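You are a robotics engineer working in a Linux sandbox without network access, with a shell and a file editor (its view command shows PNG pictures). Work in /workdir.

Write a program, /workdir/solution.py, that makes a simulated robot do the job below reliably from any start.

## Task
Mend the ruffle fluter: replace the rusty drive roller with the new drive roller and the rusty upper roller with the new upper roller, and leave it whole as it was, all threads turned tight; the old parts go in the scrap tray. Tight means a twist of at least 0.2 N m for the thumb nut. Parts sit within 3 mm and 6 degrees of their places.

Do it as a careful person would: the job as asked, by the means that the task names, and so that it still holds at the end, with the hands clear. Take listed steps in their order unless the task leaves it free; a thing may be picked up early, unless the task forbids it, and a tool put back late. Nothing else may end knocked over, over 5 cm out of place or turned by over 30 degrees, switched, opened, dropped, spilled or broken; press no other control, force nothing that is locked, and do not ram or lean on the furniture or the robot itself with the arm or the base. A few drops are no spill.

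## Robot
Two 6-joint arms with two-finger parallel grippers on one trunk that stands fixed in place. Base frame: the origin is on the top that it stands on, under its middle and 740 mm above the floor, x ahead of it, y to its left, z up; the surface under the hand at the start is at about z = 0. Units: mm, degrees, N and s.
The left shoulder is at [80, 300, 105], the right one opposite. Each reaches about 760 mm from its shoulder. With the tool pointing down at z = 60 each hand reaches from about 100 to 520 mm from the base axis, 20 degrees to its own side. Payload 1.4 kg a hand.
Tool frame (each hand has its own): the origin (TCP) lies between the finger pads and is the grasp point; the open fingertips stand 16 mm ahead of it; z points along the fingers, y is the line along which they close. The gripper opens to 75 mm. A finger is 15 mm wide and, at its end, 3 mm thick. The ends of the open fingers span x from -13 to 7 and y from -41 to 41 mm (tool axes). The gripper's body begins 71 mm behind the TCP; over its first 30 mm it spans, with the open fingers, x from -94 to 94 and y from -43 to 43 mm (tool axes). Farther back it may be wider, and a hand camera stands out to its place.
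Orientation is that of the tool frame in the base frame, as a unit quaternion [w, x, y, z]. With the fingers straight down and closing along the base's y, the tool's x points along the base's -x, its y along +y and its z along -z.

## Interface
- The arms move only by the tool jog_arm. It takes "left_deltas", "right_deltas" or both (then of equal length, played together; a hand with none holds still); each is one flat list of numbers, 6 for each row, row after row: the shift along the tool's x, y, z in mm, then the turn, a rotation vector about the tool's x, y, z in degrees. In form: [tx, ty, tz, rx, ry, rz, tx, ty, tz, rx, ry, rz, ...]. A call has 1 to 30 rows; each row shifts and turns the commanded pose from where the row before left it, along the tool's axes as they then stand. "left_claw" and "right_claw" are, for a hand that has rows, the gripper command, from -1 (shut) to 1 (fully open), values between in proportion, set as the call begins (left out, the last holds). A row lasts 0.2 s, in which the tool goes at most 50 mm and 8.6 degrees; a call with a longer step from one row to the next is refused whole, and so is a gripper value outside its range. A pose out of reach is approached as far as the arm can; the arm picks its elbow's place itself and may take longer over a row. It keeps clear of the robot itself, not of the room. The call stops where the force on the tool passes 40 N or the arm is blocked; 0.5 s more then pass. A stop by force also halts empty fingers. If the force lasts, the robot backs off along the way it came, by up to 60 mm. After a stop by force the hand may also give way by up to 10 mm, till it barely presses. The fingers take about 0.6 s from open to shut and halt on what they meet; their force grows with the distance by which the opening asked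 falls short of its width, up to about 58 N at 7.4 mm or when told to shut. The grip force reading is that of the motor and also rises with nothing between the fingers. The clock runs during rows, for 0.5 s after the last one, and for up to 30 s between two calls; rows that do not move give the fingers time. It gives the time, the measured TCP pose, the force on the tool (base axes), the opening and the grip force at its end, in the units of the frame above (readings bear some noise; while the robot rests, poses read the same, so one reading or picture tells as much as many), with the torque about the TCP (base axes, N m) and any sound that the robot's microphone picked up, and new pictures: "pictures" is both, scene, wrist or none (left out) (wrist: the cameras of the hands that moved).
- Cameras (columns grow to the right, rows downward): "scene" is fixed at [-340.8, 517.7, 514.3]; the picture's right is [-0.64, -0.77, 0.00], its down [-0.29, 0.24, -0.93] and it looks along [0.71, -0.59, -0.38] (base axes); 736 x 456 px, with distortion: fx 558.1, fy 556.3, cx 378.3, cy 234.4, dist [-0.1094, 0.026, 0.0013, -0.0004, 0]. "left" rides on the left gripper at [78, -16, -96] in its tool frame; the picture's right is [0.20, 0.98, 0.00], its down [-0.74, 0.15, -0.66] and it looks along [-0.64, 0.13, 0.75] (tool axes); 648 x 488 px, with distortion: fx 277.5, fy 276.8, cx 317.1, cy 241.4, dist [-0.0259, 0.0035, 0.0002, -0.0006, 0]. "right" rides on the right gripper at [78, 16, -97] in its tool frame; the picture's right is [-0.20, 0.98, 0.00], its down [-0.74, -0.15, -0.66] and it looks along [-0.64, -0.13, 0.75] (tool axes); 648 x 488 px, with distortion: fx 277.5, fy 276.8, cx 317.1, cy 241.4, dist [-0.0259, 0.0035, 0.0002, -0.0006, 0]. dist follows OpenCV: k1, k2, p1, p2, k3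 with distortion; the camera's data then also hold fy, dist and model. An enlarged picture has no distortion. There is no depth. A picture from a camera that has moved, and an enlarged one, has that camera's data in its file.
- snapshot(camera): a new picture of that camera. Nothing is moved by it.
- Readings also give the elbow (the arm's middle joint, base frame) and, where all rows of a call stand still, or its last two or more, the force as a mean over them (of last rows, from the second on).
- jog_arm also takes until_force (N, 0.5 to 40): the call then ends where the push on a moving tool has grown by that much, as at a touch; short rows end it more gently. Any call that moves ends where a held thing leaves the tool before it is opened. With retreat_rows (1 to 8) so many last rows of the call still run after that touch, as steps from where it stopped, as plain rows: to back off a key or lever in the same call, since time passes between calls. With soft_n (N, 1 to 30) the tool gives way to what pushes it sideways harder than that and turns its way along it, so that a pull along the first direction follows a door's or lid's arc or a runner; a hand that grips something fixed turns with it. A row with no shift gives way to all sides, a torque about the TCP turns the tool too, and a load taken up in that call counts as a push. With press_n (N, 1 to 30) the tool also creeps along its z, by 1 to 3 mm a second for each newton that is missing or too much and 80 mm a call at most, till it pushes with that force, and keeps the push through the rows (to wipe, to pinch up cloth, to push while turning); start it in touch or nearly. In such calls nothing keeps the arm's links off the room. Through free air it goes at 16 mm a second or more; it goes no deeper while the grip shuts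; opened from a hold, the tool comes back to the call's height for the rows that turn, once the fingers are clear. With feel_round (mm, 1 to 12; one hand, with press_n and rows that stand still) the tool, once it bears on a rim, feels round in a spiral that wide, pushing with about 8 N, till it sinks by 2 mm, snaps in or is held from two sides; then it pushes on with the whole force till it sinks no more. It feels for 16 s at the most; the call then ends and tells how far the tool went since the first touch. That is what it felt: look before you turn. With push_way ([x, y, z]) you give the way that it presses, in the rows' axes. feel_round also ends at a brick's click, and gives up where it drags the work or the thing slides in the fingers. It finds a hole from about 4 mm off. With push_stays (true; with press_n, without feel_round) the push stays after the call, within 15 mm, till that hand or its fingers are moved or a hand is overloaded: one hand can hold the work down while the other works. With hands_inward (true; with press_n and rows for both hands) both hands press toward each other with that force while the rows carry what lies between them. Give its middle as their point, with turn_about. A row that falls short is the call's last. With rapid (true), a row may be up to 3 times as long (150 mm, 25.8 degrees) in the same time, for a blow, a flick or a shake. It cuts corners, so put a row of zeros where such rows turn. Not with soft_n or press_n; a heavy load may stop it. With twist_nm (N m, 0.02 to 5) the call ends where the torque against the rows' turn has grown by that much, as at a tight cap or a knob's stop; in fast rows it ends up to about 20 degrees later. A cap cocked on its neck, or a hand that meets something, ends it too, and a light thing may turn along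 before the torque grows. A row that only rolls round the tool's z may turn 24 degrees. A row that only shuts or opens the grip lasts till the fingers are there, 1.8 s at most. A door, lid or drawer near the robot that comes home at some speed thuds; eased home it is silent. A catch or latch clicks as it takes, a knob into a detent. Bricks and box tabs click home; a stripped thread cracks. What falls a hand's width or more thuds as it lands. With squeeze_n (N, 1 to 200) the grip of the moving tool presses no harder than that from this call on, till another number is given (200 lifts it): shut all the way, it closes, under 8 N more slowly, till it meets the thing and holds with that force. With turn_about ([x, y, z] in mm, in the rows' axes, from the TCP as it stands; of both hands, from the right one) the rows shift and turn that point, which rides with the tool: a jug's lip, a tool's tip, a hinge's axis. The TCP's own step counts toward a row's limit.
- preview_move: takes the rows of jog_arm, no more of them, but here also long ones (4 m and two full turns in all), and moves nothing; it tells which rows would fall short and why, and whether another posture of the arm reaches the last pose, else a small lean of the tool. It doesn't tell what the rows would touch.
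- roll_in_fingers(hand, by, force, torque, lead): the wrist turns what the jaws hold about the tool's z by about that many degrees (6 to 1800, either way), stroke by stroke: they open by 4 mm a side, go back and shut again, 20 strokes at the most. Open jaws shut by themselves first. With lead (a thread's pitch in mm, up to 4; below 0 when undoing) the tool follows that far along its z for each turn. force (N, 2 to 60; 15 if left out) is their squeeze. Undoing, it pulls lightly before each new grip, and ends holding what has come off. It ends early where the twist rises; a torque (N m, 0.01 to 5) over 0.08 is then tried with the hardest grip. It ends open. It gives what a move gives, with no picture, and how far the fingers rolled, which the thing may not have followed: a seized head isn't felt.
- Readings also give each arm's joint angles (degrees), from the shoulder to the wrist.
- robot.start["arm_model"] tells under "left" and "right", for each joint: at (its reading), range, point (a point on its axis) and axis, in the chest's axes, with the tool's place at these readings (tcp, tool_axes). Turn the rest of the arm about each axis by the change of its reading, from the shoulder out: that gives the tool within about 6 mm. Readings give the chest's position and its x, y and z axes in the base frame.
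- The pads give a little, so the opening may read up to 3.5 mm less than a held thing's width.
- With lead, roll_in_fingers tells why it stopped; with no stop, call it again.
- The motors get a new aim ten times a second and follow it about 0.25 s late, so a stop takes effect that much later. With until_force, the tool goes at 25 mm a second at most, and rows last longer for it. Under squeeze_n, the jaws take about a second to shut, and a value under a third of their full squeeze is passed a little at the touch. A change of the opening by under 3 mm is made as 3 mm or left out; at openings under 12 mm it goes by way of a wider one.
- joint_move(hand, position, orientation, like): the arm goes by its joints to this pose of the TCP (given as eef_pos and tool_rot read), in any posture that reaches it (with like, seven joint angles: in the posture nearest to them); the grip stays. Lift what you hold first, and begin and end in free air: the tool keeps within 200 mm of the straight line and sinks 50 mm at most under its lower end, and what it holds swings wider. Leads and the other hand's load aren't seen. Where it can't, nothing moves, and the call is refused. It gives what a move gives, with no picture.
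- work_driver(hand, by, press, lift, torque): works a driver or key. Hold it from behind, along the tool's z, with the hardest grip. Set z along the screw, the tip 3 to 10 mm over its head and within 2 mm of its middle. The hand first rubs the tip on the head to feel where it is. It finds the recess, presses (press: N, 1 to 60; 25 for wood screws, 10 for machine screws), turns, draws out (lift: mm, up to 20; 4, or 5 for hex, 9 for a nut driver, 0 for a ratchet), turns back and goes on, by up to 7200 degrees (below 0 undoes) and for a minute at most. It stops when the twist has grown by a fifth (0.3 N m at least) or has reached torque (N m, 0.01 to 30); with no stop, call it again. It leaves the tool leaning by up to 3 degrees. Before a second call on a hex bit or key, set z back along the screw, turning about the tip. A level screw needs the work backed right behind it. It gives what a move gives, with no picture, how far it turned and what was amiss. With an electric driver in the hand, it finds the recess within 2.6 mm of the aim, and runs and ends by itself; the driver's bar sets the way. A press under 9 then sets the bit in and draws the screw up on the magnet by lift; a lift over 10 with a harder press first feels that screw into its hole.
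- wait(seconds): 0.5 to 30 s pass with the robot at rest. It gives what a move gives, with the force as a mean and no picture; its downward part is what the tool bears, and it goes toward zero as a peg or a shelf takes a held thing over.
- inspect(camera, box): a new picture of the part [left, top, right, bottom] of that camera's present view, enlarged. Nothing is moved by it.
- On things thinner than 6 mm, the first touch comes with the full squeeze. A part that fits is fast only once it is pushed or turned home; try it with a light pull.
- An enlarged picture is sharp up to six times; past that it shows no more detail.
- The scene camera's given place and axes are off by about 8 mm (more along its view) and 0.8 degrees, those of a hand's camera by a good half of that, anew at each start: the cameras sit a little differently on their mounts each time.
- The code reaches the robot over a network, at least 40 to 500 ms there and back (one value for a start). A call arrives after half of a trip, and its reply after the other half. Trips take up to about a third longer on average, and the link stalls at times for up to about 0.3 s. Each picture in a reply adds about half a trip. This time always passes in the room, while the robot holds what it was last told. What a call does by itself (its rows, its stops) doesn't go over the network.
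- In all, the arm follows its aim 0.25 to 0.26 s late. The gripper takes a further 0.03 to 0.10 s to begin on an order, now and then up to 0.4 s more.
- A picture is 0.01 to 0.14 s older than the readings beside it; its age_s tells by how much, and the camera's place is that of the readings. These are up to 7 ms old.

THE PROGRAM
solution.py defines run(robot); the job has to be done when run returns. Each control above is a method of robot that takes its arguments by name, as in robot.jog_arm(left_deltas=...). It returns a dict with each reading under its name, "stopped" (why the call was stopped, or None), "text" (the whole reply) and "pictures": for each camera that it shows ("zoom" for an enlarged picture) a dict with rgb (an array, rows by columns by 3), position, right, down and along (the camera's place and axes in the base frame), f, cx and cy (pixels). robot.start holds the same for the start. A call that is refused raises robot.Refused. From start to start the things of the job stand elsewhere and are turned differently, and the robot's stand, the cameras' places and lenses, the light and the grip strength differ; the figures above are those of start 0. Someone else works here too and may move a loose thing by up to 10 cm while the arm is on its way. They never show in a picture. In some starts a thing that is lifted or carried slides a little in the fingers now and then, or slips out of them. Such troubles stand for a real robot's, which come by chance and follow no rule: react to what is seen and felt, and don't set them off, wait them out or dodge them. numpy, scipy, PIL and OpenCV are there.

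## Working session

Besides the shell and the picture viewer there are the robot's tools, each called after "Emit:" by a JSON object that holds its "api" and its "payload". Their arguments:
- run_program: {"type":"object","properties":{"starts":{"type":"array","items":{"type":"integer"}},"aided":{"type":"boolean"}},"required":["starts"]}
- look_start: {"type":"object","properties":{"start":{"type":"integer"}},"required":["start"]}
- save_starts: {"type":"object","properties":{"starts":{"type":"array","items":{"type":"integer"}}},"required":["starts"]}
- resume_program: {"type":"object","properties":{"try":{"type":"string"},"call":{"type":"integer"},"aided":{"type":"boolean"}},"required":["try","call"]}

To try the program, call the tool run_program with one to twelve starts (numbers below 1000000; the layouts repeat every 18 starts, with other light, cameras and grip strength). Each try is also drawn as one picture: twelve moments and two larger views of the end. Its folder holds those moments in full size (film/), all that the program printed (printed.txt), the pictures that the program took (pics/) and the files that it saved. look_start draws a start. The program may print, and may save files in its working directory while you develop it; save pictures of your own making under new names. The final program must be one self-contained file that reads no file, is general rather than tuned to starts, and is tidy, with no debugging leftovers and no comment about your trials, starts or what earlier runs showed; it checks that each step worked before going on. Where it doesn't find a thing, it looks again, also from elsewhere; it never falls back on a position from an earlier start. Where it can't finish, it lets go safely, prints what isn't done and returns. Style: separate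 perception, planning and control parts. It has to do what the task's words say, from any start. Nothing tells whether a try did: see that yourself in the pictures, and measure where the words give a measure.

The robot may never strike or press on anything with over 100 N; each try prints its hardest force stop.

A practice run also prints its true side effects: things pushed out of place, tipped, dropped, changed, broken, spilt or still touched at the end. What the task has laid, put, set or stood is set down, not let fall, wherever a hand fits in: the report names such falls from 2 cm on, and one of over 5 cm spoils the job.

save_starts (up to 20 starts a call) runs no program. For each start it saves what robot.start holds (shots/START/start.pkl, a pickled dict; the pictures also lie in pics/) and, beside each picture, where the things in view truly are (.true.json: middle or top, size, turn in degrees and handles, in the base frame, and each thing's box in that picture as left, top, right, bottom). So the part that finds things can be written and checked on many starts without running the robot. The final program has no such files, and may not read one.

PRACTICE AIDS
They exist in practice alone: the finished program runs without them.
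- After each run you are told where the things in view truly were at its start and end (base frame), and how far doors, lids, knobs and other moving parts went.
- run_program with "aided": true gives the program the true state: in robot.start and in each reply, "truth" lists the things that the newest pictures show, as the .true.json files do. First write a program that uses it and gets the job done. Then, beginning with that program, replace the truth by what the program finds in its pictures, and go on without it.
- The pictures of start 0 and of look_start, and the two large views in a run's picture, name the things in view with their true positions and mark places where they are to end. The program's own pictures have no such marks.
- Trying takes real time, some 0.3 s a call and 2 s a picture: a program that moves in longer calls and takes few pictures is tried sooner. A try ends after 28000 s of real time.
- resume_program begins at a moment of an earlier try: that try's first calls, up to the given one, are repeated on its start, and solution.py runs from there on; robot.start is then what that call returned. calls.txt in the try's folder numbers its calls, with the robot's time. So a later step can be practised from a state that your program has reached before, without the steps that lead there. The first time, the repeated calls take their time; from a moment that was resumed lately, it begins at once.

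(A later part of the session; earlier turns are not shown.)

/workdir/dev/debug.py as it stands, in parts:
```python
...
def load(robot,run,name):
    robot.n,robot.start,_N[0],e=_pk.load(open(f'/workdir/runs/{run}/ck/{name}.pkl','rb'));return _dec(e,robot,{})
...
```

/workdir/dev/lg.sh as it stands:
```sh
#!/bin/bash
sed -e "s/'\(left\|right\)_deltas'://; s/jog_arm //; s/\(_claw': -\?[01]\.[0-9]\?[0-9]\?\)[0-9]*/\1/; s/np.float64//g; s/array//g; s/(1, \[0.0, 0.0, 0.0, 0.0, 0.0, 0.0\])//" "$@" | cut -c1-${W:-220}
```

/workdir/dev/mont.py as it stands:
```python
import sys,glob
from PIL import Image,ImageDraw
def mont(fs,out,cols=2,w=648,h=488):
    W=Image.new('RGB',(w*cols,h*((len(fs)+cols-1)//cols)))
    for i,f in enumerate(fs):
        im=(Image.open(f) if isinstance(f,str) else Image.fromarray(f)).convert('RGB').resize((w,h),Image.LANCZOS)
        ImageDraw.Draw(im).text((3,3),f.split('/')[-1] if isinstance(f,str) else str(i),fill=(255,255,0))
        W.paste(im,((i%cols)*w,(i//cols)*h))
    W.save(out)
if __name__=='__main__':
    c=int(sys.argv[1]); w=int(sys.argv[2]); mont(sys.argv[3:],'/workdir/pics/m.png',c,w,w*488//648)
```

```bash
cd /workdir && W=200 dev/lg.sh runs/016_start6/log.txt
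```

```text
CHECKPOINT 0 call 0
> survey
  fit1 score 0.97 n164 f344 d[ 0.8  3.9 -2.5 -0.2 -0.1 -0. ] sd[0.2 0.1 0.3 0.2 0.2 0.2] 0.0s
>> withdraw left
  #2 t3.2 { (10, [130.1, 105.4, -76.0, -1.7, -1.8, 0.5])} -> p[269.8, 399.3, 179.0] F[3.2, 0.8, 1.4] M[-0.02, -0.01, 0.03] op75.0 g0.1  
  fit2 score 0.98 n164 f343 d[-0.4  3.8 -0.5  0.4  0.2 -0.3] sd[0.2 0.1 0.3 0.2 0.2 0.2] 0.0s
>> withdraw right
  #4 t6.4 { (10, [132.1, -105.5, -70.2, 1.9, -2.4, -0.5])} -> p[270.0, -401.0, 180.5] F[2.6, 0.0, 2.2] M[0.02, -0.04, -0.03] op75.0 g0.0  
>> find_fluter left
  #5 t11.1 { (19, [-27.9, -386.0, -5.3, 11.9, -9.7, -1.2])} -> p[288.6, 19.1, 200.6] F[1.8, 0.1, 1.5] M[0.04, 0.11, -0.09] op75.0 g0.0  
  fit3 score 0.83 n712 f278 d[ 7.8  0.  -1.4 -0.3  1.1 -0.1] sd[0.1 0.1 0.2 0.1 0.1 0.1] 2.1s
  #7 t15.4 { (4, [-16.9, 20.4, 16.9, -3.1, 6.3, 11.8])} -> p[310.9, 32.2, 184.4] F[-3.0, 1.8, -2.4] M[0.01, -0.02, 0.08] op75.0 g0.1  
  fit4 score 0.77 n724 f278 d[-0.6  1.4  1.4 -0.2  0.3  0.2] sd[0.1 0.1 0.2 0.1 0.1 0.1] 0.7s
  #9 t19.5 { (11, [-1.0, 7.8, 0.1, -0.3, 0.1, 70.3])} -> p[314.3, 32.4, 183.9] F[-2.1, 4.1, -2.4] M[-0.07, 0.02, 0.02] op75.0 g0.0  
  fit5 score 0.75 n656 f278 d[-2.6 -0.4  0.  -0.2  0.3 -0.4] sd[0.1 0.2 0.2 0.1 0.1 0.1] 0.6s
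>> find_new_rollers (0,280)
>>> search cradle (0,280)
  #11 t24.4 { (15, [237.0, 146.9, -38.1, -5.5, 0.2, -74.9])} -> p[271.8, 296.8, 185.6] F[2.9, -0.9, 2.2] M[0.09, 0.02, -0.05] op75.0 g0.0  
  fit6 score 0.73 n344 f278 d[1.2 0.  1.  0.1 0.2 0. ] sd[0.1 0.2 0.4 0.2 0.2 0.1] 1.0s
  fit7 score 0.46 n231 f278 d[-26.8  53.4  -1.6   0.1   0.    0.5] sd[1.2 1.5 2.  0.3 0.2 0.3] 1.1s
  = sight cradle True [17.6, 273.9, 0.0, 0.0, 0.1, 12.8]  err[1.6, 5.9, -0.5] tilt0 
  fit8 score 0.83 n487 f512 d[ 0.4 -0.5  0.4  0.  -0.2 -0.1] sd[0.3 0.1 0.5 0.1 0.1 0.1] 0.3s
  fit9 score 0.70 n489 f512 d[ 0.4 -0.4  0.2  0.1 -0.2 -0.1] sd[0.4 0.1 0.6 0.1 0.1 0.1] 0.2s
  fit10 score 0.68 n488 f512 d[ 0.5 -0.3  0.2  0.1 -0.2 -0. ] sd[0.4 0.1 0.6 0.1 0.1 0.1] 0.2s
  fit11 score 0.70 n481 f512 d[ 0.4 -0.5  0.2  0.1 -0.2 -0.1] sd[0.4 0.1 0.6 0.1 0.1 0.1] 0.2s
>>> withdraw left
  #14 t31.1 { (8, [17.8, 102.7, 4.7, -2.5, 5.7, -4.7])} -> p[264.8, 398.7, 177.4] F[-1.9, -1.4, -2.6] M[0.0, -0.02, 0.02] op75.0 g0.1  
>> find_fluter right
  #15 t35.7 { (19, [-28.1, 386.4, -2.9, -11.9, -9.7, 1.4])} -> p[289.2, -15.6, 198.5] F[-1.4, -1.4, -1.1] M[0.0, 0.09, 0.07] op75.0 g0.0  
  fit12 score 0.81 n713 f278 d[8.  2.4 0.5 0.3 0.2 0.4] sd[0.1 0.1 0.2 0.1 0.1 0.1] 3.0s
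  #17 t40.8 { (4, [-16.7, -21.7, 13.5, 3.0, 5.1, -9.5])} -> p[313.4, -33.2, 184.9] F[-3.2, -2.1, -2.3] M[0.0, -0.06, -0.03] op75.0 g0.0  
  fit13 score 0.76 n711 f278 d[-0.7 -1.  -0.2 -0.   0.4  0. ] sd[0.1 0.1 0.2 0.1 0.1 0.1] 1.0s
  #19 t45.3 { (11, [-1.8, -4.6, 0.6, 0.3, -0.0, -70.7])} -> p[312.3, -31.1, 185.6] F[-3.2, -4.0, -3.9] M[0.1, 0.01, 0.01] op75.0 g0.1  
  fit14 score 0.72 n681 f278 d[-0.2  0.2  0.6 -0.1 -0.2 -0. ] sd[0.1 0.2 0.2 0.1 0.1 0.1] 0.9s
>> search scrap tray (0,-280)
  #21 t50.5 { (15, [231.2, -158.5, -37.8, 6.6, 1.6, 75.3])} -> p[271.8, -297.0, 190.3] F[-0.6, 0.9, -0.6] M[-0.07, -0.04, 0.04] op75.0 g0.0  
  fit15 score 0.98 n302 f278 d[-6.3  0.7 -3.5 -0.6  1.3  0. ] sd[0.4 0.1 0.2 0.2 0.2 0.1] 0.1s
  fit16 score 0.70 n279 f278 d[-12.8  26.9   0.3  -0.3   0.2   0.9] sd[1.2 2.5 2.3 0.4 0.2 0.2] 1.5s
  fit17 score 0.35 n392 f278 d[62.3 -5.  -2.4  0.3  0.   1.5] sd[1.2 0.3 0.9 0.2 0.2 0.3] 1.7s
  fit18 score 0.31 n327 f278 d[ 8.3 -6.6 -6.2 -0.  -0.9  0.5] sd[0.4 0.7 0.8 0.2 0.3 0.3] 1.4s
  = sight scrap tray True [4.0, -295.5, -0.1, -0.4, 0.2, -0.1]  err[4.1, -5.4, -0.1] tilt0 
CHECKPOINT 1 call 22
> take_off left thumb nut
>> take_out left thumb nut [-120.0, 133.2, 0.0, 0.0, 0.0, 0.0]
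>>> reach_for left thumb nut [-120.0, 133.2, 0.0, 0.0, 0.0, 0.0]
>>>>> withdraw right
  #23 t57.8 { (8, [10.6, -106.1, 14.5, 1.0, 8.6, 4.3])} -> p[266.9, -401.9, 174.5] F[-3.2, 1.3, -2.6] M[0.0, -0.07, -0.08] op75.0 g0.0  
  #24 t59.0 {'left_claw': 0.21,  } -> p[265.5, 399.5, 178.0] F[-0.4, 0.2, -1.3] M[-0.03, -0.04, 0.0] op45.9 g0.2  
  #25 t63.8 { (19, [-164.3, -307.4, 22.6, 5.7, -2.5, 44.5])} -> p[288.7, 73.9, 178.3] F[-1.2, 1.9, -0.7] M[0.05, 0.02, -0.07] op45.9 g0.1  
  fit19 score 0.84 n680 f278 d[ 0.3  0.8 -0.6 -0.   0.1  0.3] sd[0.1 0.1 0.3 0.1 0.1 0.1] 1.0s
  fit20 score 0.89 n63 f1121 d[ 0.   0.4  0.  -0.  -0.  -0. ] sd[0.3 0.3 0.4 0.2 0.2 0.3] 0.0s
  = spot left thumb nut True [-21.0, 74.4, 95.0, -0.0, -0.0, -0.0]  err[0.0, 0.4, -0.0] tilt0 
  #28 t67.3 { (4, [4.9, 8.5, 46.1, -1.1, 4.2, -0.5])} -> p[291.4, 75.9, 133.2] F[-0.3, -1.1, 1.9] M[0.08, 0.09, -0.03] op45.9 g0.0  
  fit21 score 0.83 n599 f278 d[ 1.8  1.4 -0.1  0.2 -0.3  0.1] sd[0.1 0.1 0.2 0.1 0.1 0.1] 1.0s
  fit22 score 0.90 n67 f940 d[-0.1 -0.   0.  -0.  -0.   0. ] sd[0.3 0.3 0.3 0.2 0.2 0.3] 0.0s
  = spot left thumb nut True [-21.0, 74.4, 95.0, -0.0, -0.0, 0.0]  err[-0.0, 0.4, 0.0] tilt0 
>>> unscrew left left thumb nut [-0.0, 0.0, 39.0, 67.8, 163.7, -1.8]
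  #31 t70.4 {'left_claw': -1.0,  } -> p[291.6, 76.0, 131.4] F[-0.4, -0.9, 3.3] M[0.11, -0.01, -0.05] op24.6 g60.1  
  #32 t72.6 {'rapid': True,  (7, [6.8, -2.0, -12.6, -4.8, -0.1, -90.3])} -> p[289.5, 76.3, 132.7] F[5.5, -4.1, 0.5] M[-0.36, 0.01, -0.1] op24.6 g59.7  
>>>> regrip left left thumb nut [-21.0, 74.0, 134.0, 67.8, 163.7, -1.8] 90 -90 True
  #33 t74.2 {'left_claw': 0.18,  } -> p[289.3, 76.0, 132.3] F[1.0, -0.7, 0.9] M[0.01, 0.05, -0.01] op44.7 g0.0  
  #34 t77.6 {'rapid': True,  (13, [6.8, -9.3, 6.7, 11.1, 1.0, 180.8])} -> p[293.4, 77.9, 130.2] F[0.3, -0.2, -1.3] M[-0.04, -0.13, 0.08] op44.7 g0.0  
  fit23 score 0.65 n685 f278 d[-4.4 -0.9 -0.3  0.1  0.3 -0.3] sd[0.1 0.2 0.2 0.1 0.1 0.1] 1.1s
  fit24 score 0.72 n68 f994 d[ 0.1 -0.1  0.5  0.   0.  -0. ] sd[0.2 0.2 0.4 0.2 0.2 0.1] 0.2s
  = spot left thumb nut True [-20.9, 74.3, 95.7, 0.0, 0.0, 0.0]  err[0.1, 0.3, 0.7] tilt0 
  #37 t80.6 { (1, [-5.5, 0.1, -0.9, -0.2, -0.3, 0.4])} -> p[289.7, 74.5, 131.4] F[2.1, -1.5, -1.1] M[0.01, -0.09, 0.0] op44.7 g0.0  
  #38 t82.3 {'left_claw': -1.0,  } -> p[289.6, 74.2, 131.4] F[4.3, -1.7, 0.3] M[0.18, 0.2, 0.03] op24.6 g59.6  
  #39 t85.8 {'rapid': True,  (13, [14.9, 10.1, -7.9, -11.0, 0.8, -181.0])} -> p[288.3, 76.0, 133.5] F[3.2, -1.9, -0.2] M[-0.1, 0.04, -0.08] op24.6 g60.4  
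>>>> regrip left left thumb nut [-21.0, 74.0, 134.0, 67.8, 163.7, -1.8] 90 -90 False
  #40 t87.8 {'left_claw': 0.18,  } -> p[288.4, 75.5, 133.1] F[1.0, -1.2, 0.5] M[0.02, -0.05, 0.01] op44.7 g0.1  
  #41 t91.2 {'rapid': True,  (13, [4.7, -12.5, 6.3, 11.1, 0.7, 180.7])} -> p[290.6, 74.7, 131.7] F[0.6, 1.3, -0.6] M[-0.07, -0.12, 0.05] op44.7 g0.2  
  #42 t92.3 {'left_claw': -1.0,  } -> p[290.4, 75.0, 131.7] F[3.8, -3.3, 1.3] M[0.17, 0.15, 0.06] op24.6 g60.0  
  #43 t95.7 {'rapid': True,  (13, [12.9, 11.4, -8.3, -11.1, 0.6, -180.9])} -> p[288.0, 75.3, 134.3] F[5.8, -5.4, 0.4] M[-0.09, 0.22, -0.1] op24.6 g60.2  
>>>> regrip left left thumb nut [-21.0, 74.0, 134.0, 67.8, 163.7, -1.8] 90 -90 False
  #44 t96.9 {'left_claw': 0.18,  } -> p[286.9, 76.7, 134.1] F[1.6, -1.4, -1.1] M[-0.08, -0.03, -0.02] op44.7 g0.1  
  #45 t100.4 {'rapid': True,  (13, [5.0, -12.4, 6.3, 11.1, 0.8, 180.7])} -> p[290.4, 76.2, 132.4] F[4.3, -3.7, 2.7] M[-0.02, 0.04, 0.12] op44.7 g0.0  
  #46 t102.1 {'left_claw': -1.0,  } -> p[291.0, 76.1, 131.9] F[2.4, -1.8, 0.4] M[-0.05, -0.04, 0.07] op24.6 g59.8  
  #47 t105.5 {'rapid': True,  (13, [13.0, 12.1, -8.2, -11.1, 0.6, -180.7])} -> p[287.1, 75.6, 134.3] F[3.0, -3.6, -2.0] M[-0.5, -0.27, -0.12] op24.6 g60.4  
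>>>> regrip left left thumb nut [-21.0, 74.0, 134.0, 67.8, 163.7, -1.8] 90 -90 False
  #48 t107.1 {'left_claw': 0.18,  } -> p[287.6, 74.2, 134.0] F[1.3, -1.5, 0.5] M[0.0, 0.02, -0.05] op44.7 g0.0  
  #49 t110.5 {'rapid': True,  (13, [4.3, -12.8, 6.3, 11.2, 0.4, 180.8])} -> p[289.2, 77.6, 134.1] F[3.0, -2.5, 1.3] M[0.0, -0.08, 0.03] op44.7 g0.0  
  #50 t111.5 { (1, [-2.4, 1.7, 1.0, -0.0, -0.3, 0.6])} -> p[286.8, 76.8, 133.0] F[1.1, -0.1, -1.1] M[0.03, -0.08, 0.04] op44.7 g0.1  
  #51 t112.5 { (1, [-0.4, 2.7, -0.2, -0.2, -0.0, -0.1])} -> p[286.5, 76.3, 133.1] F[-1.1, 1.9, -1.2] M[0.02, -0.08, -0.04] op44.7 g0.1  
  #52 t113.7 {'left_claw': -1.0,  } -> p[289.0, 73.5, 133.0] F[1.4, -0.4, -0.6] M[-0.18, -0.18, -0.05] op24.6 g60.2  
  #53 t117.1 {'rapid': True,  (13, [15.6, 7.7, -8.7, -11.0, 0.9, -181.1])} -> p[288.6, 76.6, 135.7] F[5.3, -3.4, -0.3] M[-0.1, -0.04, -0.1] op24.6 g59.9  
>>>> regrip left left thumb nut [-21.0, 74.0, 134.0, 67.8, 163.7, -1.8] 90 -90 True
  #54 t118.7 {'left_claw': 0.18,  } -> p[289.1, 76.1, 134.9] F[0.9, -0.9, 0.4] M[0.03, 0.02, -0.02] op44.7 g0.1  
  #55 t122.1 {'rapid': True,  (13, [3.6, -12.0, 6.4, 11.0, 0.4, 180.7])} -> p[290.0, 76.2, 134.4] F[3.5, -4.1, 1.6] M[0.01, -0.07, 0.05] op44.7 g0.1  
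  fit25 score 0.67 n682 f278 d[-0.2 -0.5  0.5 -0.1  0.1 -0.1] sd[0.1 0.2 0.2 0.1 0.1 0.1] 1.0s
  fit26 score 0.76 n66 f979 d[ 0. -0.  0.  0.  0. -0.] sd[0.2 0.2 0.4 0.2 0.2 0.1] 0.1s
  = spot left thumb nut True [-20.9, 74.2, 97.8, 0.0, 0.0, 0.0]  err[0.1, 0.2, 0.8] tilt0 
  #58 t125.3 {'left_claw': -1.0,  } -> p[290.5, 75.7, 134.2] F[2.6, -1.2, 0.0] M[0.0, -0.02, 0.02] op24.6 g59.6  
  #59 t128.7 {'rapid': True,  (13, [13.3, 11.4, -8.6, -11.0, 0.4, -180.5])} -> p[287.1, 75.2, 136.6] F[2.3, -3.0, -1.5] M[-0.5, -0.37, -0.07] op24.6 g60.5  
>>>> regrip left left thumb nut [-21.0, 74.0, 134.0, 67.8, 163.7, -1.8] 90 -90 False
  #60 t129.8 {'left_claw': 0.18,  } -> p[286.6, 75.8, 139.2] F[2.3, -1.0, -0.5] M[-0.06, -0.03, -0.05] op44.7 g0.1  
  #61 t133.2 {'rapid': True,  (13, [4.4, -12.8, 6.7, 11.2, 0.7, 180.6])} -> p[291.1, 76.4, 134.7] F[4.3, -3.8, 1.8] M[0.04, -0.06, 0.1] op44.7 g0.1  
  #62 t134.2 { (1, [-3.0, 0.7, 0.3, 0.2, -0.3, 0.3])} -> p[288.0, 75.1, 134.0] F[0.3, 0.2, -0.7] M[0.0, -0.1, 0.01] op44.7 g0.0  
  #63 t135.9 {'left_claw': -1.0,  } -> p[289.2, 74.2, 134.2] F[3.7, -1.6, 1.0] M[0.02, 0.06, 0.07] op24.6 g59.7  
  #64 t139.3 {'rapid': True,  (13, [15.7, 10.6, -8.7, -11.1, 0.9, -181.0])} -> p[288.9, 75.8, 136.6] F[4.8, -4.4, -0.1] M[-0.3, 0.01, -0.08] op24.6 g59.9  
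>>>> regrip left left thumb nut [-21.0, 74.0, 134.0, 67.8, 163.7, -1.8] 90 -90 False
  #65 t141.4 {'left_claw': 0.18,  } -> p[288.5, 75.5, 136.3] F[0.0, -0.4, -1.4] M[0.01, -0.01, 0.01] op44.7 g0.1  
  #66 t144.8 {'rapid': True,  (13, [4.4, -12.7, 6.5, 11.3, 0.6, 180.7])} -> p[291.2, 76.0, 135.2] F[4.6, -4.0, 1.9] M[0.03, -0.07, 0.08] op44.7 g0.1  
  #67 t145.8 { (1, [-2.8, 0.1, 0.3, 0.1, 0.2, 0.3])} -> p[288.1, 74.7, 134.8] F[0.8, -0.7, 0.7] M[-0.01, -0.08, 0.02] op44.7 g0.0  
  #68 t146.9 {'left_claw': -1.0,  } -> p[288.8, 73.7, 134.8] F[1.9, -2.4, 0.1] M[0.02, 0.05, 0.03] op24.6 g59.6  
  #69 t150.3 {'rapid': True,  (13, [15.8, 9.9, -8.6, -11.0, 0.7, -181.1])} -> p[288.7, 75.9, 137.2] F[6.4, -4.0, 0.4] M[-0.38, -0.05, -0.08] op24.6 g60.1  
>>>> regrip left left thumb nut [-21.0, 74.0, 134.0, 67.8, 163.7, -1.8] 90 -90 False
  #70 t151.9 {'left_claw': 0.18,  } -> p[289.2, 76.1, 136.6] F[0.4, -0.9, -0.2] M[0.01, 0.03, 0.04] op44.7 g0.1  
  #71 t155.3 {'rapid': True,  (13, [4.2, -12.5, 6.5, 11.2, 0.8, 180.6])} -> p[290.8, 76.5, 136.2] F[4.4, -4.7, 3.1] M[0.1, -0.05, 0.08] op44.7 g0.1  
  #72 t156.3 { (1, [-2.8, 0.7, 0.7, -0.0, 0.0, 0.5])} -> p[288.2, 74.6, 136.0] F[1.0, -0.8, 0.2] M[0.0, -0.05, 0.06] op44.7 g0.1  
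  #73 t157.5 {'left_claw': -1.0,  } -> p[288.6, 73.7, 136.1] F[1.5, 0.0, -1.2] M[0.03, 0.0, 0.05] op24.6 g60.3  
  #74 t160.9 {'rapid': True,  (13, [15.6, 9.6, -8.8, -11.0, 0.7, -181.2])} -> p[289.0, 76.3, 138.5] F[5.1, -3.9, 0.6] M[-0.29, 0.0, -0.13] op24.6 g60.0  
>>>> regrip left left thumb nut [-21.0, 74.0, 134.0, 67.8, 163.7, -1.8] 90 -90 True
  #75 t163.0 {'left_claw': 0.18,  } -> p[289.2, 76.0, 138.1] F[0.3, -0.1, 0.3] M[0.0, -0.02, 0.02] op44.7 g0.0  
  #76 t166.4 {'rapid': True,  (13, [4.4, -12.4, 6.5, 11.2, 0.8, 180.7])} -> p[291.0, 76.0, 137.4] F[2.3, -0.8, 1.6] M[0.04, -0.02, 0.08] op44.7 g0.1  
  fit27 score 0.68 n686 f278 d[-0.1  0.5  0.2  0.   0.1 -0. ] sd[0.1 0.2 0.2 0.1 0.1 0.1] 0.9s
  fit28 score 0.74 n66 f986 d[-0.1  0.  -0.1 -0.  -0.   0. ] sd[0.2 0.2 0.4 0.2 0.2 0.1] 0.1s
  = spot left thumb nut True [-21.0, 74.3, 99.7, 0.0, -0.0, 0.0]  err[0.0, 0.3, 0.7] tilt0 
  #79 t169.7 {'left_claw': -1.0,  } -> p[290.6, 75.2, 137.2] F[2.5, -1.5, 0.6] M[0.05, 0.05, 0.04] op24.6 g60.4  
  #80 t173.1 {'rapid': True,  (13, [13.5, 10.9, -8.2, -10.8, 0.6, -180.6])} -> p[287.5, 75.4, 139.8] F[3.2, -2.9, -0.9] M[-0.41, -0.22, -0.09] op24.6 g60.1  
>>>> regrip left left thumb nut [-21.0, 74.0, 134.0, 67.8, 163.7, -1.8] 90 -90 False
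  #81 t174.7 {'left_claw': 0.18,  } -> p[287.6, 74.7, 139.6] F[0.8, -0.5, -0.1] M[-0.02, 0.03, -0.01] op44.7 g0.1  
  #82 t178.1 {'rapid': True,  (13, [4.4, -13.2, 6.7, 11.4, 0.7, 180.7])} -> p[290.5, 75.5, 136.5] F[4.2, -2.5, 2.2] M[0.06, -0.01, 0.04] op44.7 g0.0  
  #83 t179.3 {'left_claw': -1.0,  } -> p[290.8, 75.0, 136.6] F[5.5, -4.9, 2.2] M[0.2, 0.24, 0.0] op24.6 g60.2  
  #84 t182.7 {'rapid': True,  (13, [13.5, 11.1, -8.6, -11.1, 0.7, -180.7])} -> p[288.0, 75.5, 139.0] F[5.3, -4.9, -0.6] M[-0.3, -0.01, -0.1] op24.6 g59.9  
>>>> regrip left left thumb nut [-21.0, 74.0, 134.0, 67.8, 163.7, -1.8] 90 -90 False
  #85 t184.3 {'left_claw': 0.18,  } -> p[287.7, 74.5, 138.6] F[0.4, -1.8, 0.4] M[0.01, -0.01, 0.04] op44.7 g0.1  
  #86 t187.7 {'rapid': True,  (13, [4.4, -12.8, 6.6, 11.4, 0.8, 180.7])} -> p[291.1, 76.2, 138.2] F[1.9, -2.0, 0.0] M[-0.09, -0.1, 0.05] op44.7 g0.1  
  #87 t188.8 {'left_claw': -1.0,  } -> p[291.4, 75.8, 138.2] F[3.9, -3.7, 2.0] M[0.27, 0.26, 0.05] op24.6 g60.5  
  #88 t192.2 {'rapid': True,  (13, [13.4, 11.4, -8.0, -11.1, 0.6, -180.9])} -> p[286.9, 75.4, 140.6] F[3.5, -3.4, -0.9] M[-0.53, -0.2, -0.1] op24.6 g60.0  
>>>> regrip left left thumb nut [-21.0, 74.0, 134.0, 67.8, 163.7, -1.8] 90 -90 False
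  #89 t193.8 {'left_claw': 0.18,  } -> p[287.1, 74.0, 140.1] F[2.1, -0.7, 0.3] M[0.02, 0.01, -0.04] op44.7 g0.1  
  #90 t197.2 {'rapid': True,  (13, [4.6, -13.1, 6.5, 11.4, 0.7, 180.8])} -> p[290.6, 76.9, 138.5] F[0.3, 1.3, -2.0] M[-0.05, -0.04, 0.05] op44.7 g0.1  
  #91 t198.2 { (1, [-2.6, 0.7, 0.8, -0.2, -0.2, 0.3])} -> p[288.6, 75.5, 138.4] F[4.4, -2.8, 2.4] M[0.1, 0.0, 0.03] op44.7 g0.0  
  #92 t199.9 {'left_claw': -1.0,  } -> p[289.4, 74.0, 138.1] F[1.1, -1.1, 1.2] M[0.04, -0.01, 0.04] op24.6 g59.9  
  #93 t203.3 {'rapid': True,  (13, [15.9, 10.1, -8.9, -10.9, 0.9, -181.1])} -> p[289.2, 75.3, 144.9] F[5.6, -4.9, 2.6] M[-0.01, -0.02, -0.07] op24.6 g59.8  
  #94 t204.2 { (1, [-0.1, 0.2, -8.0, -0.0, 0.0, 0.0])} -> p[285.4, 78.4, 148.6] F[-0.8, -0.5, -2.6] M[-0.06, -0.05, -0.05] op24.6 g60.0  
  #95 t205.2 { (1, [0.2, -0.3, 12.0, 0.0, -0.0, 0.0])} -> p[286.3, 78.9, 145.8] F[4.7, -4.6, 5.1] M[0.09, 0.02, 0.02] op24.6 g60.4  
>>>> regrip left left thumb nut [-21.0, 74.0, 134.0, 67.8, 163.7, -1.8] 90 -90 True
  #96 t207.3 {'left_claw': 0.18,  } -> p[285.3, 78.3, 145.8] F[-0.1, 0.8, 0.3] M[0.01, -0.03, -0.02] op44.7 g0.3  
  #97 t210.7 {'rapid': True,  (13, [5.1, -13.3, 2.9, 11.4, 0.7, 180.8])} -> p[290.4, 75.6, 139.9] F[5.2, -4.6, 2.7] M[-0.04, -0.1, 0.09] op44.7 g0.1  
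  fit29 score 0.60 n697 f278 d[-0.1  0.8 -0.   0.1  0.   0. ] sd[0.1 0.2 0.2 0.1 0.1 0.1] 1.3s
  fit30 score 0.08 n66 f979 d[-0.  -0.   0.1  0.  -0.   0. ] sd[0.3 0.3 0.9 0.2 0.2 0.1] 0.2s
  = spot left thumb nut False [-21.0, 74.3, 101.7, 0.0, -0.0, 0.0]  err[-82.0, -63.7, 107.7] tilt74 
!! regrip the left thumb nut is not on its stud
!! unscrew the left thumb nut is not on its stud
!! take_out the left thumb nut is not on its stud
!! take_off the left thumb nut is not on its stud
```

```bash
cd /workdir && W=200 dev/lg.sh runs/016_start0/log.txt | tail -75
```

```text
  #72 t153.2 {'right_claw': 0.18,  } -> p[284.3, -27.2, 138.1] F[2.1, 2.4, 0.1] M[-0.01, 0.05, -0.04] op44.6 g0.2  
  #73 t156.6 {'rapid': True,  (13, [-0.4, -6.5, 3.0, 9.2, 0.4, 180.8])} -> p[290.0, -26.2, 139.1] F[3.6, 4.1, 1.5] M[0.03, 0.06, 0.05] op44.6 g0.0  
  fit29 score 0.85 n528 f278 d[ 0.8  1.   0.4  0.  -0.3  0. ] sd[0.1 0.2 0.3 0.1 0.1 0.1] 0.7s
  fit30 score 0.95 n66 f952 d[-0.  -0.   0.2 -0.  -0.   0. ] sd[0.2 0.2 0.4 0.2 0.2 0.1] 0.0s
  = spot left thumb nut True [-21.1, 74.3, 99.4, -0.1, -0.0, -0.0]  err[-0.1, 0.3, 0.4] tilt0 
  #76 t159.1 {'right_claw': -1.0,  } -> p[291.1, -25.0, 139.1] F[3.1, 3.7, 1.6] M[-0.05, 0.02, 0.03] op24.7 g58.0  
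  #77 t162.4 {'rapid': True,  (13, [14.1, 5.0, -4.7, -8.9, -0.2, -180.9])} -> p[285.5, -28.3, 139.6] F[5.1, 5.7, 2.2] M[-0.01, -0.05, -0.1] op24.7 g57.9  
>>>> regrip right left thumb nut [-21.0, 74.0, 134.0, -67.8, 163.7, 1.7] 90 -90 False
  #78 t163.5 {'right_claw': 0.18,  } -> p[284.3, -27.4, 139.4] F[2.4, 3.3, 0.9] M[0.0, 0.0, -0.01] op44.6 g0.0  
  #79 t166.9 {'rapid': True,  (13, [-0.8, -7.6, 3.3, 9.5, 0.3, 180.8])} -> p[288.1, -25.5, 140.0] F[0.3, -0.7, -2.0] M[0.11, 0.01, 0.09] op44.6 g0.0  
  #80 t167.9 { (1, [-3.2, 2.4, 1.5, -0.2, -0.1, 0.5])} -> p[290.7, -26.9, 139.5] F[0.0, -1.0, -1.7] M[0.06, 0.04, 0.07] op44.6 g0.0  
  #81 t169.6 {'right_claw': -1.0,  } -> p[292.2, -26.4, 139.7] F[2.3, 3.4, 0.8] M[-0.06, 0.1, 0.03] op24.7 g57.7  
  #82 t172.9 {'rapid': True,  (13, [15.7, 1.8, -5.4, -8.7, 0.1, -181.3])} -> p[284.7, -27.4, 140.3] F[2.9, 3.7, 2.0] M[0.25, -0.27, -0.1] op24.7 g57.2  
>>>> regrip right left thumb nut [-21.0, 74.0, 134.0, -67.8, 163.7, 1.7] 90 -90 False
  #83 t174.2 {'right_claw': 0.18,  } -> p[284.5, -27.3, 140.1] F[2.1, 2.2, 0.8] M[-0.01, 0.02, -0.06] op44.6 g0.1  
  #84 t177.6 {'rapid': True,  (13, [-0.9, -6.5, 3.1, 9.2, 0.4, 180.8])} -> p[290.3, -24.3, 140.5] F[0.9, 1.7, 0.6] M[0.01, -0.01, 0.09] op44.6 g0.0  
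  #85 t178.5 { (1, [-2.7, 0.5, 1.4, 0.0, -0.2, 0.6])} -> p[291.5, -26.7, 139.5] F[1.8, 2.5, 1.5] M[0.02, 0.05, 0.03] op44.6 g0.0  
  #86 t180.1 {'right_claw': -1.0,  } -> p[292.3, -26.2, 139.5] F[1.0, 2.3, -0.3] M[-0.07, 0.01, 0.02] op24.7 g57.7  
  #87 t183.4 {'rapid': True,  (13, [15.4, 2.9, -5.4, -8.8, 0.0, -181.4])} -> p[284.7, -27.3, 140.2] F[3.6, 6.7, 1.5] M[0.0, -0.16, -0.1] op24.7 g58.0  
>>>> regrip right left thumb nut [-21.0, 74.0, 134.0, -67.8, 163.7, 1.7] 90 -90 False
  #88 t184.5 {'right_claw': 0.18,  } -> p[285.3, -27.1, 143.0] F[1.4, 3.3, 2.1] M[-0.07, 0.01, -0.03] op44.6 g0.1  
  #89 t187.9 {'rapid': True,  (13, [-0.8, -7.2, 3.7, 9.3, 0.3, 180.8])} -> p[290.7, -24.6, 140.3] F[4.4, 4.5, 1.3] M[0.01, 0.06, 0.09] op44.6 g0.1  
  #90 t189.5 {'right_claw': -1.0,  } -> p[291.0, -24.7, 140.2] F[3.0, 4.2, 2.7] M[-0.13, 0.09, 0.03] op24.7 g57.9  
  #91 t192.8 {'rapid': True,  (13, [12.9, 4.1, -4.6, -8.8, -0.2, -180.8])} -> p[285.9, -28.3, 142.1] F[2.7, 4.4, 0.5] M[-0.04, -0.03, -0.06] op24.7 g58.1  
>>>> regrip right left thumb nut [-21.0, 74.0, 134.0, -67.8, 163.7, 1.7] 90 -90 True
  #92 t193.9 {'right_claw': 0.18,  } -> p[285.9, -28.1, 142.1] F[2.6, 2.9, 1.4] M[-0.09, 0.01, -0.08] op44.6 g0.2  
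  #93 t197.2 {'rapid': True,  (13, [-1.0, -6.8, 3.3, 9.3, 0.3, 180.7])} -> p[289.6, -24.3, 142.5] F[5.9, 5.0, 2.3] M[0.02, 0.08, 0.08] op44.6 g0.1  
  fit31 score 0.82 n530 f278 d[-0.7 -1.  -0.1 -0.2  0.  -0.1] sd[0.1 0.2 0.3 0.1 0.1 0.1] 0.6s
  fit32 score 0.98 n65 f965 d[-0.   0.  -0.1 -0.   0.   0. ] sd[0.2 0.2 0.4 0.2 0.2 0.1] 0.0s
  = spot left thumb nut True [-21.1, 74.3, 101.3, -0.1, 0.0, 0.0]  err[-0.1, 0.3, 0.3] tilt0 
  #96 t199.5 { (1, [-2.4, 0.6, 2.3, 0.2, -0.1, 0.6])} -> p[291.2, -25.6, 142.1] F[0.6, 0.8, 0.1] M[0.03, 0.02, 0.03] op44.6 g0.0  
  #97 t200.6 {'right_claw': -1.0,  } -> p[291.3, -25.6, 142.1] F[-0.6, 0.5, 0.0] M[0.05, 0.04, 0.03] op24.7 g57.9  
  #98 t203.9 {'rapid': True,  (13, [15.2, 2.0, -5.6, -8.7, -0.1, -181.2])} -> p[284.8, -27.6, 142.2] F[5.5, 6.3, 2.1] M[-0.06, 0.1, -0.05] op24.7 g58.4  
>>>> regrip right left thumb nut [-21.0, 74.0, 134.0, -67.8, 163.7, 1.7] 90 -90 False
  #99 t205.1 {'right_claw': 0.18,  } -> p[284.6, -27.5, 143.1] F[3.2, 4.1, 2.2] M[-0.06, 0.0, -0.04] op44.6 g0.1  
  #100 t208.4 {'rapid': True,  (13, [-1.0, -6.6, 4.1, 9.1, 0.5, 180.7])} -> p[289.6, -25.2, 140.6] F[3.3, 4.1, 2.0] M[0.08, 0.01, 0.07] op44.6 g0.0  
  #101 t209.5 {'right_claw': -1.0,  } -> p[289.5, -24.9, 141.0] F[2.3, 1.6, 1.3] M[0.06, 0.04, 0.06] op24.7 g57.4  
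  #102 t212.8 {'rapid': True,  (13, [13.2, 4.1, -4.8, -8.8, -0.2, -180.8])} -> p[285.6, -28.4, 142.4] F[3.9, 6.1, 2.5] M[-0.12, -0.03, -0.08] op24.7 g58.1  
>>>> regrip right left thumb nut [-21.0, 74.0, 134.0, -67.8, 163.7, 1.7] 90 -90 False
  #103 t214.0 {'right_claw': 0.18,  } -> p[284.9, -27.8, 142.4] F[1.6, 0.2, 0.7] M[-0.06, -0.01, 0.02] op44.9 g0.0  
  #104 t217.3 {'rapid': True,  (13, [-1.0, -6.8, 3.3, 9.3, 0.3, 180.8])} -> p[289.1, -25.9, 140.6] F[6.4, 5.3, 2.9] M[0.11, 0.05, 0.04] op44.9 g0.0  
  #105 t218.2 { (1, [-2.4, 1.6, 0.2, 0.1, -0.0, 0.2])} -> p[290.6, -27.1, 140.5] F[1.0, 2.0, 0.2] M[0.04, 0.01, 0.02] op44.9 g0.1  
  #106 t219.3 {'right_claw': -1.0,  } -> p[290.6, -27.1, 140.9] F[1.4, 0.2, 0.3] M[0.06, 0.03, -0.03] op25.2 g58.2  
  #107 t222.7 {'rapid': True,  (13, [15.7, 2.5, -5.2, -8.7, -0.0, -181.2])} -> p[285.3, -26.7, 142.3] F[-0.6, 1.0, -0.8] M[-0.01, -0.08, -0.12] op25.2 g58.0  
>>>> regrip right left thumb nut [-21.0, 74.0, 134.0, -67.8, 163.7, 1.7] 90 -90 False
  #108 t223.8 {'right_claw': 0.18,  } -> p[285.4, -26.4, 142.3] F[1.9, 3.0, 0.7] M[-0.05, -0.01, -0.03] op44.2 g0.1  
  #109 t227.2 {'rapid': True,  (13, [-0.7, -6.1, 3.3, 9.1, 0.4, 180.8])} -> p[290.9, -25.2, 141.9] F[4.1, 3.9, 0.9] M[0.1, 0.02, 0.05] op44.2 g0.0  
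  #110 t228.8 {'right_claw': -1.0,  } -> p[290.8, -24.8, 141.5] F[1.6, 2.8, 0.1] M[-0.04, 0.06, 0.09] op24.7 g57.9  
  #111 t232.2 {'rapid': True,  (13, [13.4, 3.2, -4.5, -8.6, -0.0, -180.8])} -> p[284.3, -27.4, 142.6] F[0.9, 2.0, 0.0] M[0.06, 0.0, -0.44] op24.7 g58.4  
>>>> regrip right left thumb nut [-21.0, 74.0, 134.0, -67.8, 163.7, 1.7] 90 -90 True
  #112 t233.7 {'right_claw': 0.18,  } -> p[284.7, -27.9, 142.1] F[-0.9, -1.2, -0.3] M[0.03, 0.01, -0.04] op44.6 g0.0  right hand out of reach, approached as far as the arm can: row 1 (row 1: the arm c
  #113 t237.0 {'rapid': True,  (13, [-1.1, -7.1, 3.4, 9.0, 0.3, 181.0])} -> p[289.0, -25.9, 143.1] F[4.5, 6.1, 3.3] M[0.0, 0.08, 0.05] op44.6 g0.0  
  fit33 score 0.88 n478 f278 d[ 0.7  0.5  0.2  0.1 -0.1 -0. ] sd[0.1 0.2 0.4 0.1 0.1 0.1] 0.7s
  fit34 score 0.95 n66 f965 d[-0.1  0.1 -1.7 -0.1 -0.  -0. ] sd[0.2 0.2 0.4 0.2 0.2 0.1] 0.0s
  = spot left thumb nut True [-21.2, 74.4, 101.7, -0.1, -0.0, -0.0]  err[-0.2, 0.4, 0.7] tilt0 
  #116 t239.5 { (1, [-1.7, 5.7, 3.0, -1.9, -0.1, -3.4])} -> p[293.4, -25.4, 140.0] F[0.4, 0.6, 0.0] M[0.06, 0.02, -0.07] op44.6 g0.1  
  #117 t241.1 {'right_claw': -1.0,  } -> p[292.8, -26.3, 139.9] F[1.5, 3.9, 2.0] M[-0.17, 0.07, -0.01] op24.7 g57.5  
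  #118 t243.7 {'rapid': True,  (13, [15.1, -1.3, -5.5, -7.8, 0.0, -180.7])} -> p[300.3, -8.0, 141.8] F[-0.3, -1.6, -0.2] M[0.08, -0.02, 0.0] op0.0 g44.8 stopped in row 8 (right hand): the held thing l
>>>> regrip right left thumb nut [-21.0, 74.0, 134.0, -67.8, 163.7, 1.7] 90 -90 False
  #119 t245.0 {'right_claw': 0.18,  } -> p[298.5, -10.2, 141.9] F[-0.6, -1.2, -2.3] M[0.06, -0.03, 0.01] op44.4 g0.0  
  #120 t248.7 {'rapid': True,  (15, [20.3, 6.8, -4.3, 2.1, 3.1, 109.5])} -> p[286.5, -30.1, 141.1] F[2.3, 1.0, -0.8] M[0.08, -0.02, 0.03] op44.4 g0.0  
  #121 t249.6 { (1, [-0.3, 10.1, 0.2, -2.3, 0.6, 0.3])} -> p[293.1, -26.5, 140.4] F[-0.4, 0.9, -0.6] M[-0.03, 0.01, -0.03] op44.4 g0.1  
  #122 t251.2 {'right_claw': -1.0,  } -> p[293.0, -26.6, 140.5] F[0.8, 2.5, 1.4] M[-0.08, 0.06, 0.0] op24.7 g58.1  
  #123 t254.6 {'rapid': True,  (13, [14.4, -1.7, -5.1, -7.6, -0.4, -181.2])} -> p[284.9, -27.5, 142.0] F[3.1, 5.2, 1.8] M[0.04, -0.02, -0.46] op24.7 g58.3  
>>>> regrip right left thumb nut [-21.0, 74.0, 134.0, -67.8, 163.7, 1.7] 90 -90 False
  #124 t256.1 {'right_claw': 0.18,  } -> p[284.9, -28.1, 141.2] F[-1.2, -0.7, -1.0] M[0.01, 0.01, -0.05] op44.6 g0.1  right hand out of reach, approached as far as the arm can: row 1 (row 1: the arm c
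  #125 t259.5 {'rapid': True,  (13, [-1.4, -7.2, 3.5, 9.1, 0.4, 181.0])} -> p[290.1, -24.7, 142.0] F[0.2, 1.3, 0.3] M[0.07, -0.07, 0.05] op44.6 g0.0  
  #126 t260.4 { (1, [-2.2, 4.0, 1.1, -2.0, -0.1, -3.2])} -> p[293.7, -26.9, 140.6] F[4.8, 6.4, 3.5] M[-0.04, 0.1, -0.07] op44.6 g0.0  
  #127 t261.6 {'right_claw': -1.0,  } -> p[293.2, -27.4, 140.0] F[-0.3, 2.0, 0.3] M[-0.17, 0.14, -0.02] op24.7 g57.8  
  #128 t264.0 {'rapid': True,  (13, [15.6, -1.4, -5.7, -7.8, 0.1, -180.9])} -> p[307.0, -15.4, 142.9] F[-1.4, 0.0, 0.1] M[0.05, -0.09, -0.01] op0.0 g43.3 stopped in row 7 (right hand): the held thing 
  #129 t264.9 { (1, [-1.2, -0.0, -7.9, 0.0, -0.0, -0.0])} -> p[304.0, -18.9, 151.0] F[-3.6, -3.5, -3.3] M[0.03, -0.12, 0.01] op0.0 g43.6  
!! check_held the left thumb nut is not in the hand
!! unscrew the left thumb nut is not in the hand
!! take_out the left thumb nut is not in the hand
!! take_off the left thumb nut is not in the hand
```

```bash
cd /workdir && W=600 dev/lg.sh runs/016_start0/log.txt | grep -E "#(11[1-9]|12[0-9]) " ; cat dev/lib.py; python3 - <<'E'
import pickle
for n in (98,102,107,111,112,118,123):
    name,kw,o=pickle.load(open(f'runs/016_start0/rec/{n:04d}.pkl','rb'))
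    print(n,o['right_joint angles'],o['right_tool_rot'],[ (t['centre'],t.get('turn'),t.get('tilt')) for t in o.get('truth',[]) if t['name']=='thumb nut'])
E
```

```text
  #111 t232.2 {'rapid': True,  (13, [13.4, 3.2, -4.5, -8.6, -0.0, -180.8])} -> p[284.3, -27.4, 142.6] F[0.9, 2.0, 0.0] M[0.06, 0.0, -0.44] op24.7 g58.4  
  #112 t233.7 {'right_claw': 0.18,  } -> p[284.7, -27.9, 142.1] F[-0.9, -1.2, -0.3] M[0.03, 0.01, -0.04] op44.6 g0.0  right hand out of reach, approached as far as the arm can: row 1 (row 1: the arm can't take that pose from this posture; short by 0.0 mm and 3.0 degrees)
  #113 t237.0 {'rapid': True,  (13, [-1.1, -7.1, 3.4, 9.0, 0.3, 181.0])} -> p[289.0, -25.9, 143.1] F[4.5, 6.1, 3.3] M[0.0, 0.08, 0.05] op44.6 g0.0  
  #116 t239.5 { (1, [-1.7, 5.7, 3.0, -1.9, -0.1, -3.4])} -> p[293.4, -25.4, 140.0] F[0.4, 0.6, 0.0] M[0.06, 0.02, -0.07] op44.6 g0.1  
  #117 t241.1 {'right_claw': -1.0,  } -> p[292.8, -26.3, 139.9] F[1.5, 3.9, 2.0] M[-0.17, 0.07, -0.01] op24.7 g57.5  
  #118 t243.7 {'rapid': True,  (13, [15.1, -1.3, -5.5, -7.8, 0.0, -180.7])} -> p[300.3, -8.0, 141.8] F[-0.3, -1.6, -0.2] M[0.08, -0.02, 0.0] op0.0 g44.8 stopped in row 8 (right hand): the held thing left the tool; the commanded pose is now the measured one stopped in row 8 (right hand): the held thing left the tool; the commanded pose is now the measured one
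  #119 t245.0 {'right_claw': 0.18,  } -> p[298.5, -10.2, 141.9] F[-0.6, -1.2, -2.3] M[0.06, -0.03, 0.01] op44.4 g0.0  
  #120 t248.7 {'rapid': True,  (15, [20.3, 6.8, -4.3, 2.1, 3.1, 109.5])} -> p[286.5, -30.1, 141.1] F[2.3, 1.0, -0.8] M[0.08, -0.02, 0.03] op44.4 g0.0  
  #121 t249.6 { (1, [-0.3, 10.1, 0.2, -2.3, 0.6, 0.3])} -> p[293.1, -26.5, 140.4] F[-0.4, 0.9, -0.6] M[-0.03, 0.01, -0.03] op44.4 g0.1  
  #122 t251.2 {'right_claw': -1.0,  } -> p[293.0, -26.6, 140.5] F[0.8, 2.5, 1.4] M[-0.08, 0.06, 0.0] op24.7 g58.1  
  #123 t254.6 {'rapid': True,  (13, [14.4, -1.7, -5.1, -7.6, -0.4, -181.2])} -> p[284.9, -27.5, 142.0] F[3.1, 5.2, 1.8] M[0.04, -0.02, -0.46] op24.7 g58.3  
  #124 t256.1 {'right_claw': 0.18,  } -> p[284.9, -28.1, 141.2] F[-1.2, -0.7, -1.0] M[0.01, 0.01, -0.05] op44.6 g0.1  right hand out of reach, approached as far as the arm can: row 1 (row 1: the arm can't take that pose from this posture; short by 0.0 mm and 4.0 degrees)
  #125 t259.5 {'rapid': True,  (13, [-1.4, -7.2, 3.5, 9.1, 0.4, 181.0])} -> p[290.1, -24.7, 142.0] F[0.2, 1.3, 0.3] M[0.07, -0.07, 0.05] op44.6 g0.0  
  #126 t260.4 { (1, [-2.2, 4.0, 1.1, -2.0, -0.1, -3.2])} -> p[293.7, -26.9, 140.6] F[4.8, 6.4, 3.5] M[-0.04, 0.1, -0.07] op44.6 g0.0  
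  #127 t261.6 {'right_claw': -1.0,  } -> p[293.2, -27.4, 140.0] F[-0.3, 2.0, 0.3] M[-0.17, 0.14, -0.02] op24.7 g57.8  
  #128 t264.0 {'rapid': True,  (13, [15.6, -1.4, -5.7, -7.8, 0.1, -180.9])} -> p[307.0, -15.4, 142.9] F[-1.4, 0.0, 0.1] M[0.05, -0.09, -0.01] op0.0 g43.3 stopped in row 7 (right hand): the held thing left the tool; the commanded pose is now the measured one stopped in row 7 (right hand): the held thing left the tool; the commanded pose is now the measured one
  #129 t264.9 { (1, [-1.2, -0.0, -7.9, 0.0, -0.0, -0.0])} -> p[304.0, -18.9, 151.0] F[-3.6, -3.5, -3.3] M[0.03, -0.12, 0.01] op0.0 g43.6  
import glob,pickle,sys
sys.path.insert(0,'/workdir/dev')
for _f in sorted(glob.glob('/workdir/src/[a-y]_*.py')): exec(compile(open(_f).read(),_f,'exec'))
np.set_printoptions(suppress=True,linewidth=200,precision=2)
from mont import mont
def overlay(view,edges,k=1,col=(0,255,255),im=None,gamma=1):
    if im is None: im=cv2.resize(((view.rgb/255.)**gamma*255).astype(np.uint8),None,fx=k,fy=k,interpolation=cv2.INTER_CUBIC)
    for p in edges.pixels: cv2.circle(im,tuple(((p+.5)*k*8-4).astype(int)),8,col,-1,cv2.LINE_AA,3)
    return im
def reading(r,h):
    w,x,y,z=r[h+'_tool_rot'];return pose(r[h+'_eef_pos'],Rotation.from_quat([x,y,z,w]).as_matrix())
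def calib(pic,r,h):
    v=View(pic);nom=inverse(camera_pose(pic))@reading(r,h);op=r[h+'_opening']
    A=adjoint(inverse(nom));m=match(v,lambda T:finger_edges(v,T,op),nom,A@spread(4,4,4,.3,.3,.3)@A.T)
    return v,nom,m
def recs(run):
    return {int(f[-8:-4]):pickle.load(open(f,'rb')) for f in sorted(glob.glob(f'/workdir/runs/{run}/rec/*.pkl'))}
def pic_of(o):
    p=dict(next(iter(o['pictures'].values())));p['rgb']=cv2.imdecode(p['rgb'],1);return p
def view_of(rgb,f,c,free=None):
    v=object.__new__(View);v.rgb=rgb;v.focal=f;v.centre=c;v.size=np.array(rgb.shape[1::-1]);v.free=np.ones(rgb.shape[:2],np.uint8) if free is None else free;v._blurred={};return v
def wire(v,solids,im=None,col=(255,255,0),k=1):
    if im is None: im=cv2.resize(v.rgb,None,fx=k,fy=k,interpolation=cv2.INTER_CUBIC)
    P=np.vstack([outline(s,1.5)[:,0] for s in solids]);P=P[v.shows(P)];d,_=cast(solids,P);P=P[d>1-.6/P[:,2]]
    for p in v.project(P): cv2.circle(im,tuple(((p+.5)*k*8-4).astype(int)),6,col,-1,cv2.LINE_AA,3)
    return im
98 [55.9, 19.1, 0.0, 77.8, 81.7, 86.8, -75.1] [-0.017, 0.91, -0.415, -0.026] [([289.0, -26.0, 118.0], None, 1), ([331.0, -174.0, 112.0], None, 0)]
102 [55.7, 18.8, 0.0, 78.0, 81.5, 86.8, -75.4] [-0.019, 0.91, -0.414, -0.025] [([289.0, -26.0, 120.0], None, 2), ([331.0, -174.0, 112.0], None, 0)]
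107 [55.8, 19.2, 0.0, 77.5, 81.7, 86.7, -75.4] [-0.019, 0.91, -0.413, -0.026] [([289.0, -25.0, 121.0], None, 4), ([331.0, -174.0, 112.0], None, 0)]
111 [55.6, 19.1, 0.0, 77.5, 81.5, 86.2, -72.8] [-0.021, 0.9, -0.434, -0.03] [([289.0, -26.0, 118.0], None, 0), ([331.0, -174.0, 112.0], None, 0)]
112 [55.4, 19.2, 0.0, 77.5, 81.4, 86.2, -72.4] [-0.021, 0.898, -0.438, -0.031] [([289.0, -26.0, 118.0], None, 0), ([331.0, -174.0, 112.0], None, 0)]
118 [51.3, 26.5, 0.0, 67.1, 78.0, 89.5, -8.6] [0.067, -0.498, 0.864, 0.031] [([289.0, -26.0, 118.0], None, 0), ([331.0, -174.0, 112.0], None, 0)]
123 [55.5, 19.3, 0.0, 77.5, 81.5, 86.3, -72.7] [-0.02, 0.9, -0.435, -0.03] [([289.0, -26.0, 118.0], None, 0), ([331.0, -174.0, 112.0], None, 0)]
```

View /workdir/runs/016_start0/film.png

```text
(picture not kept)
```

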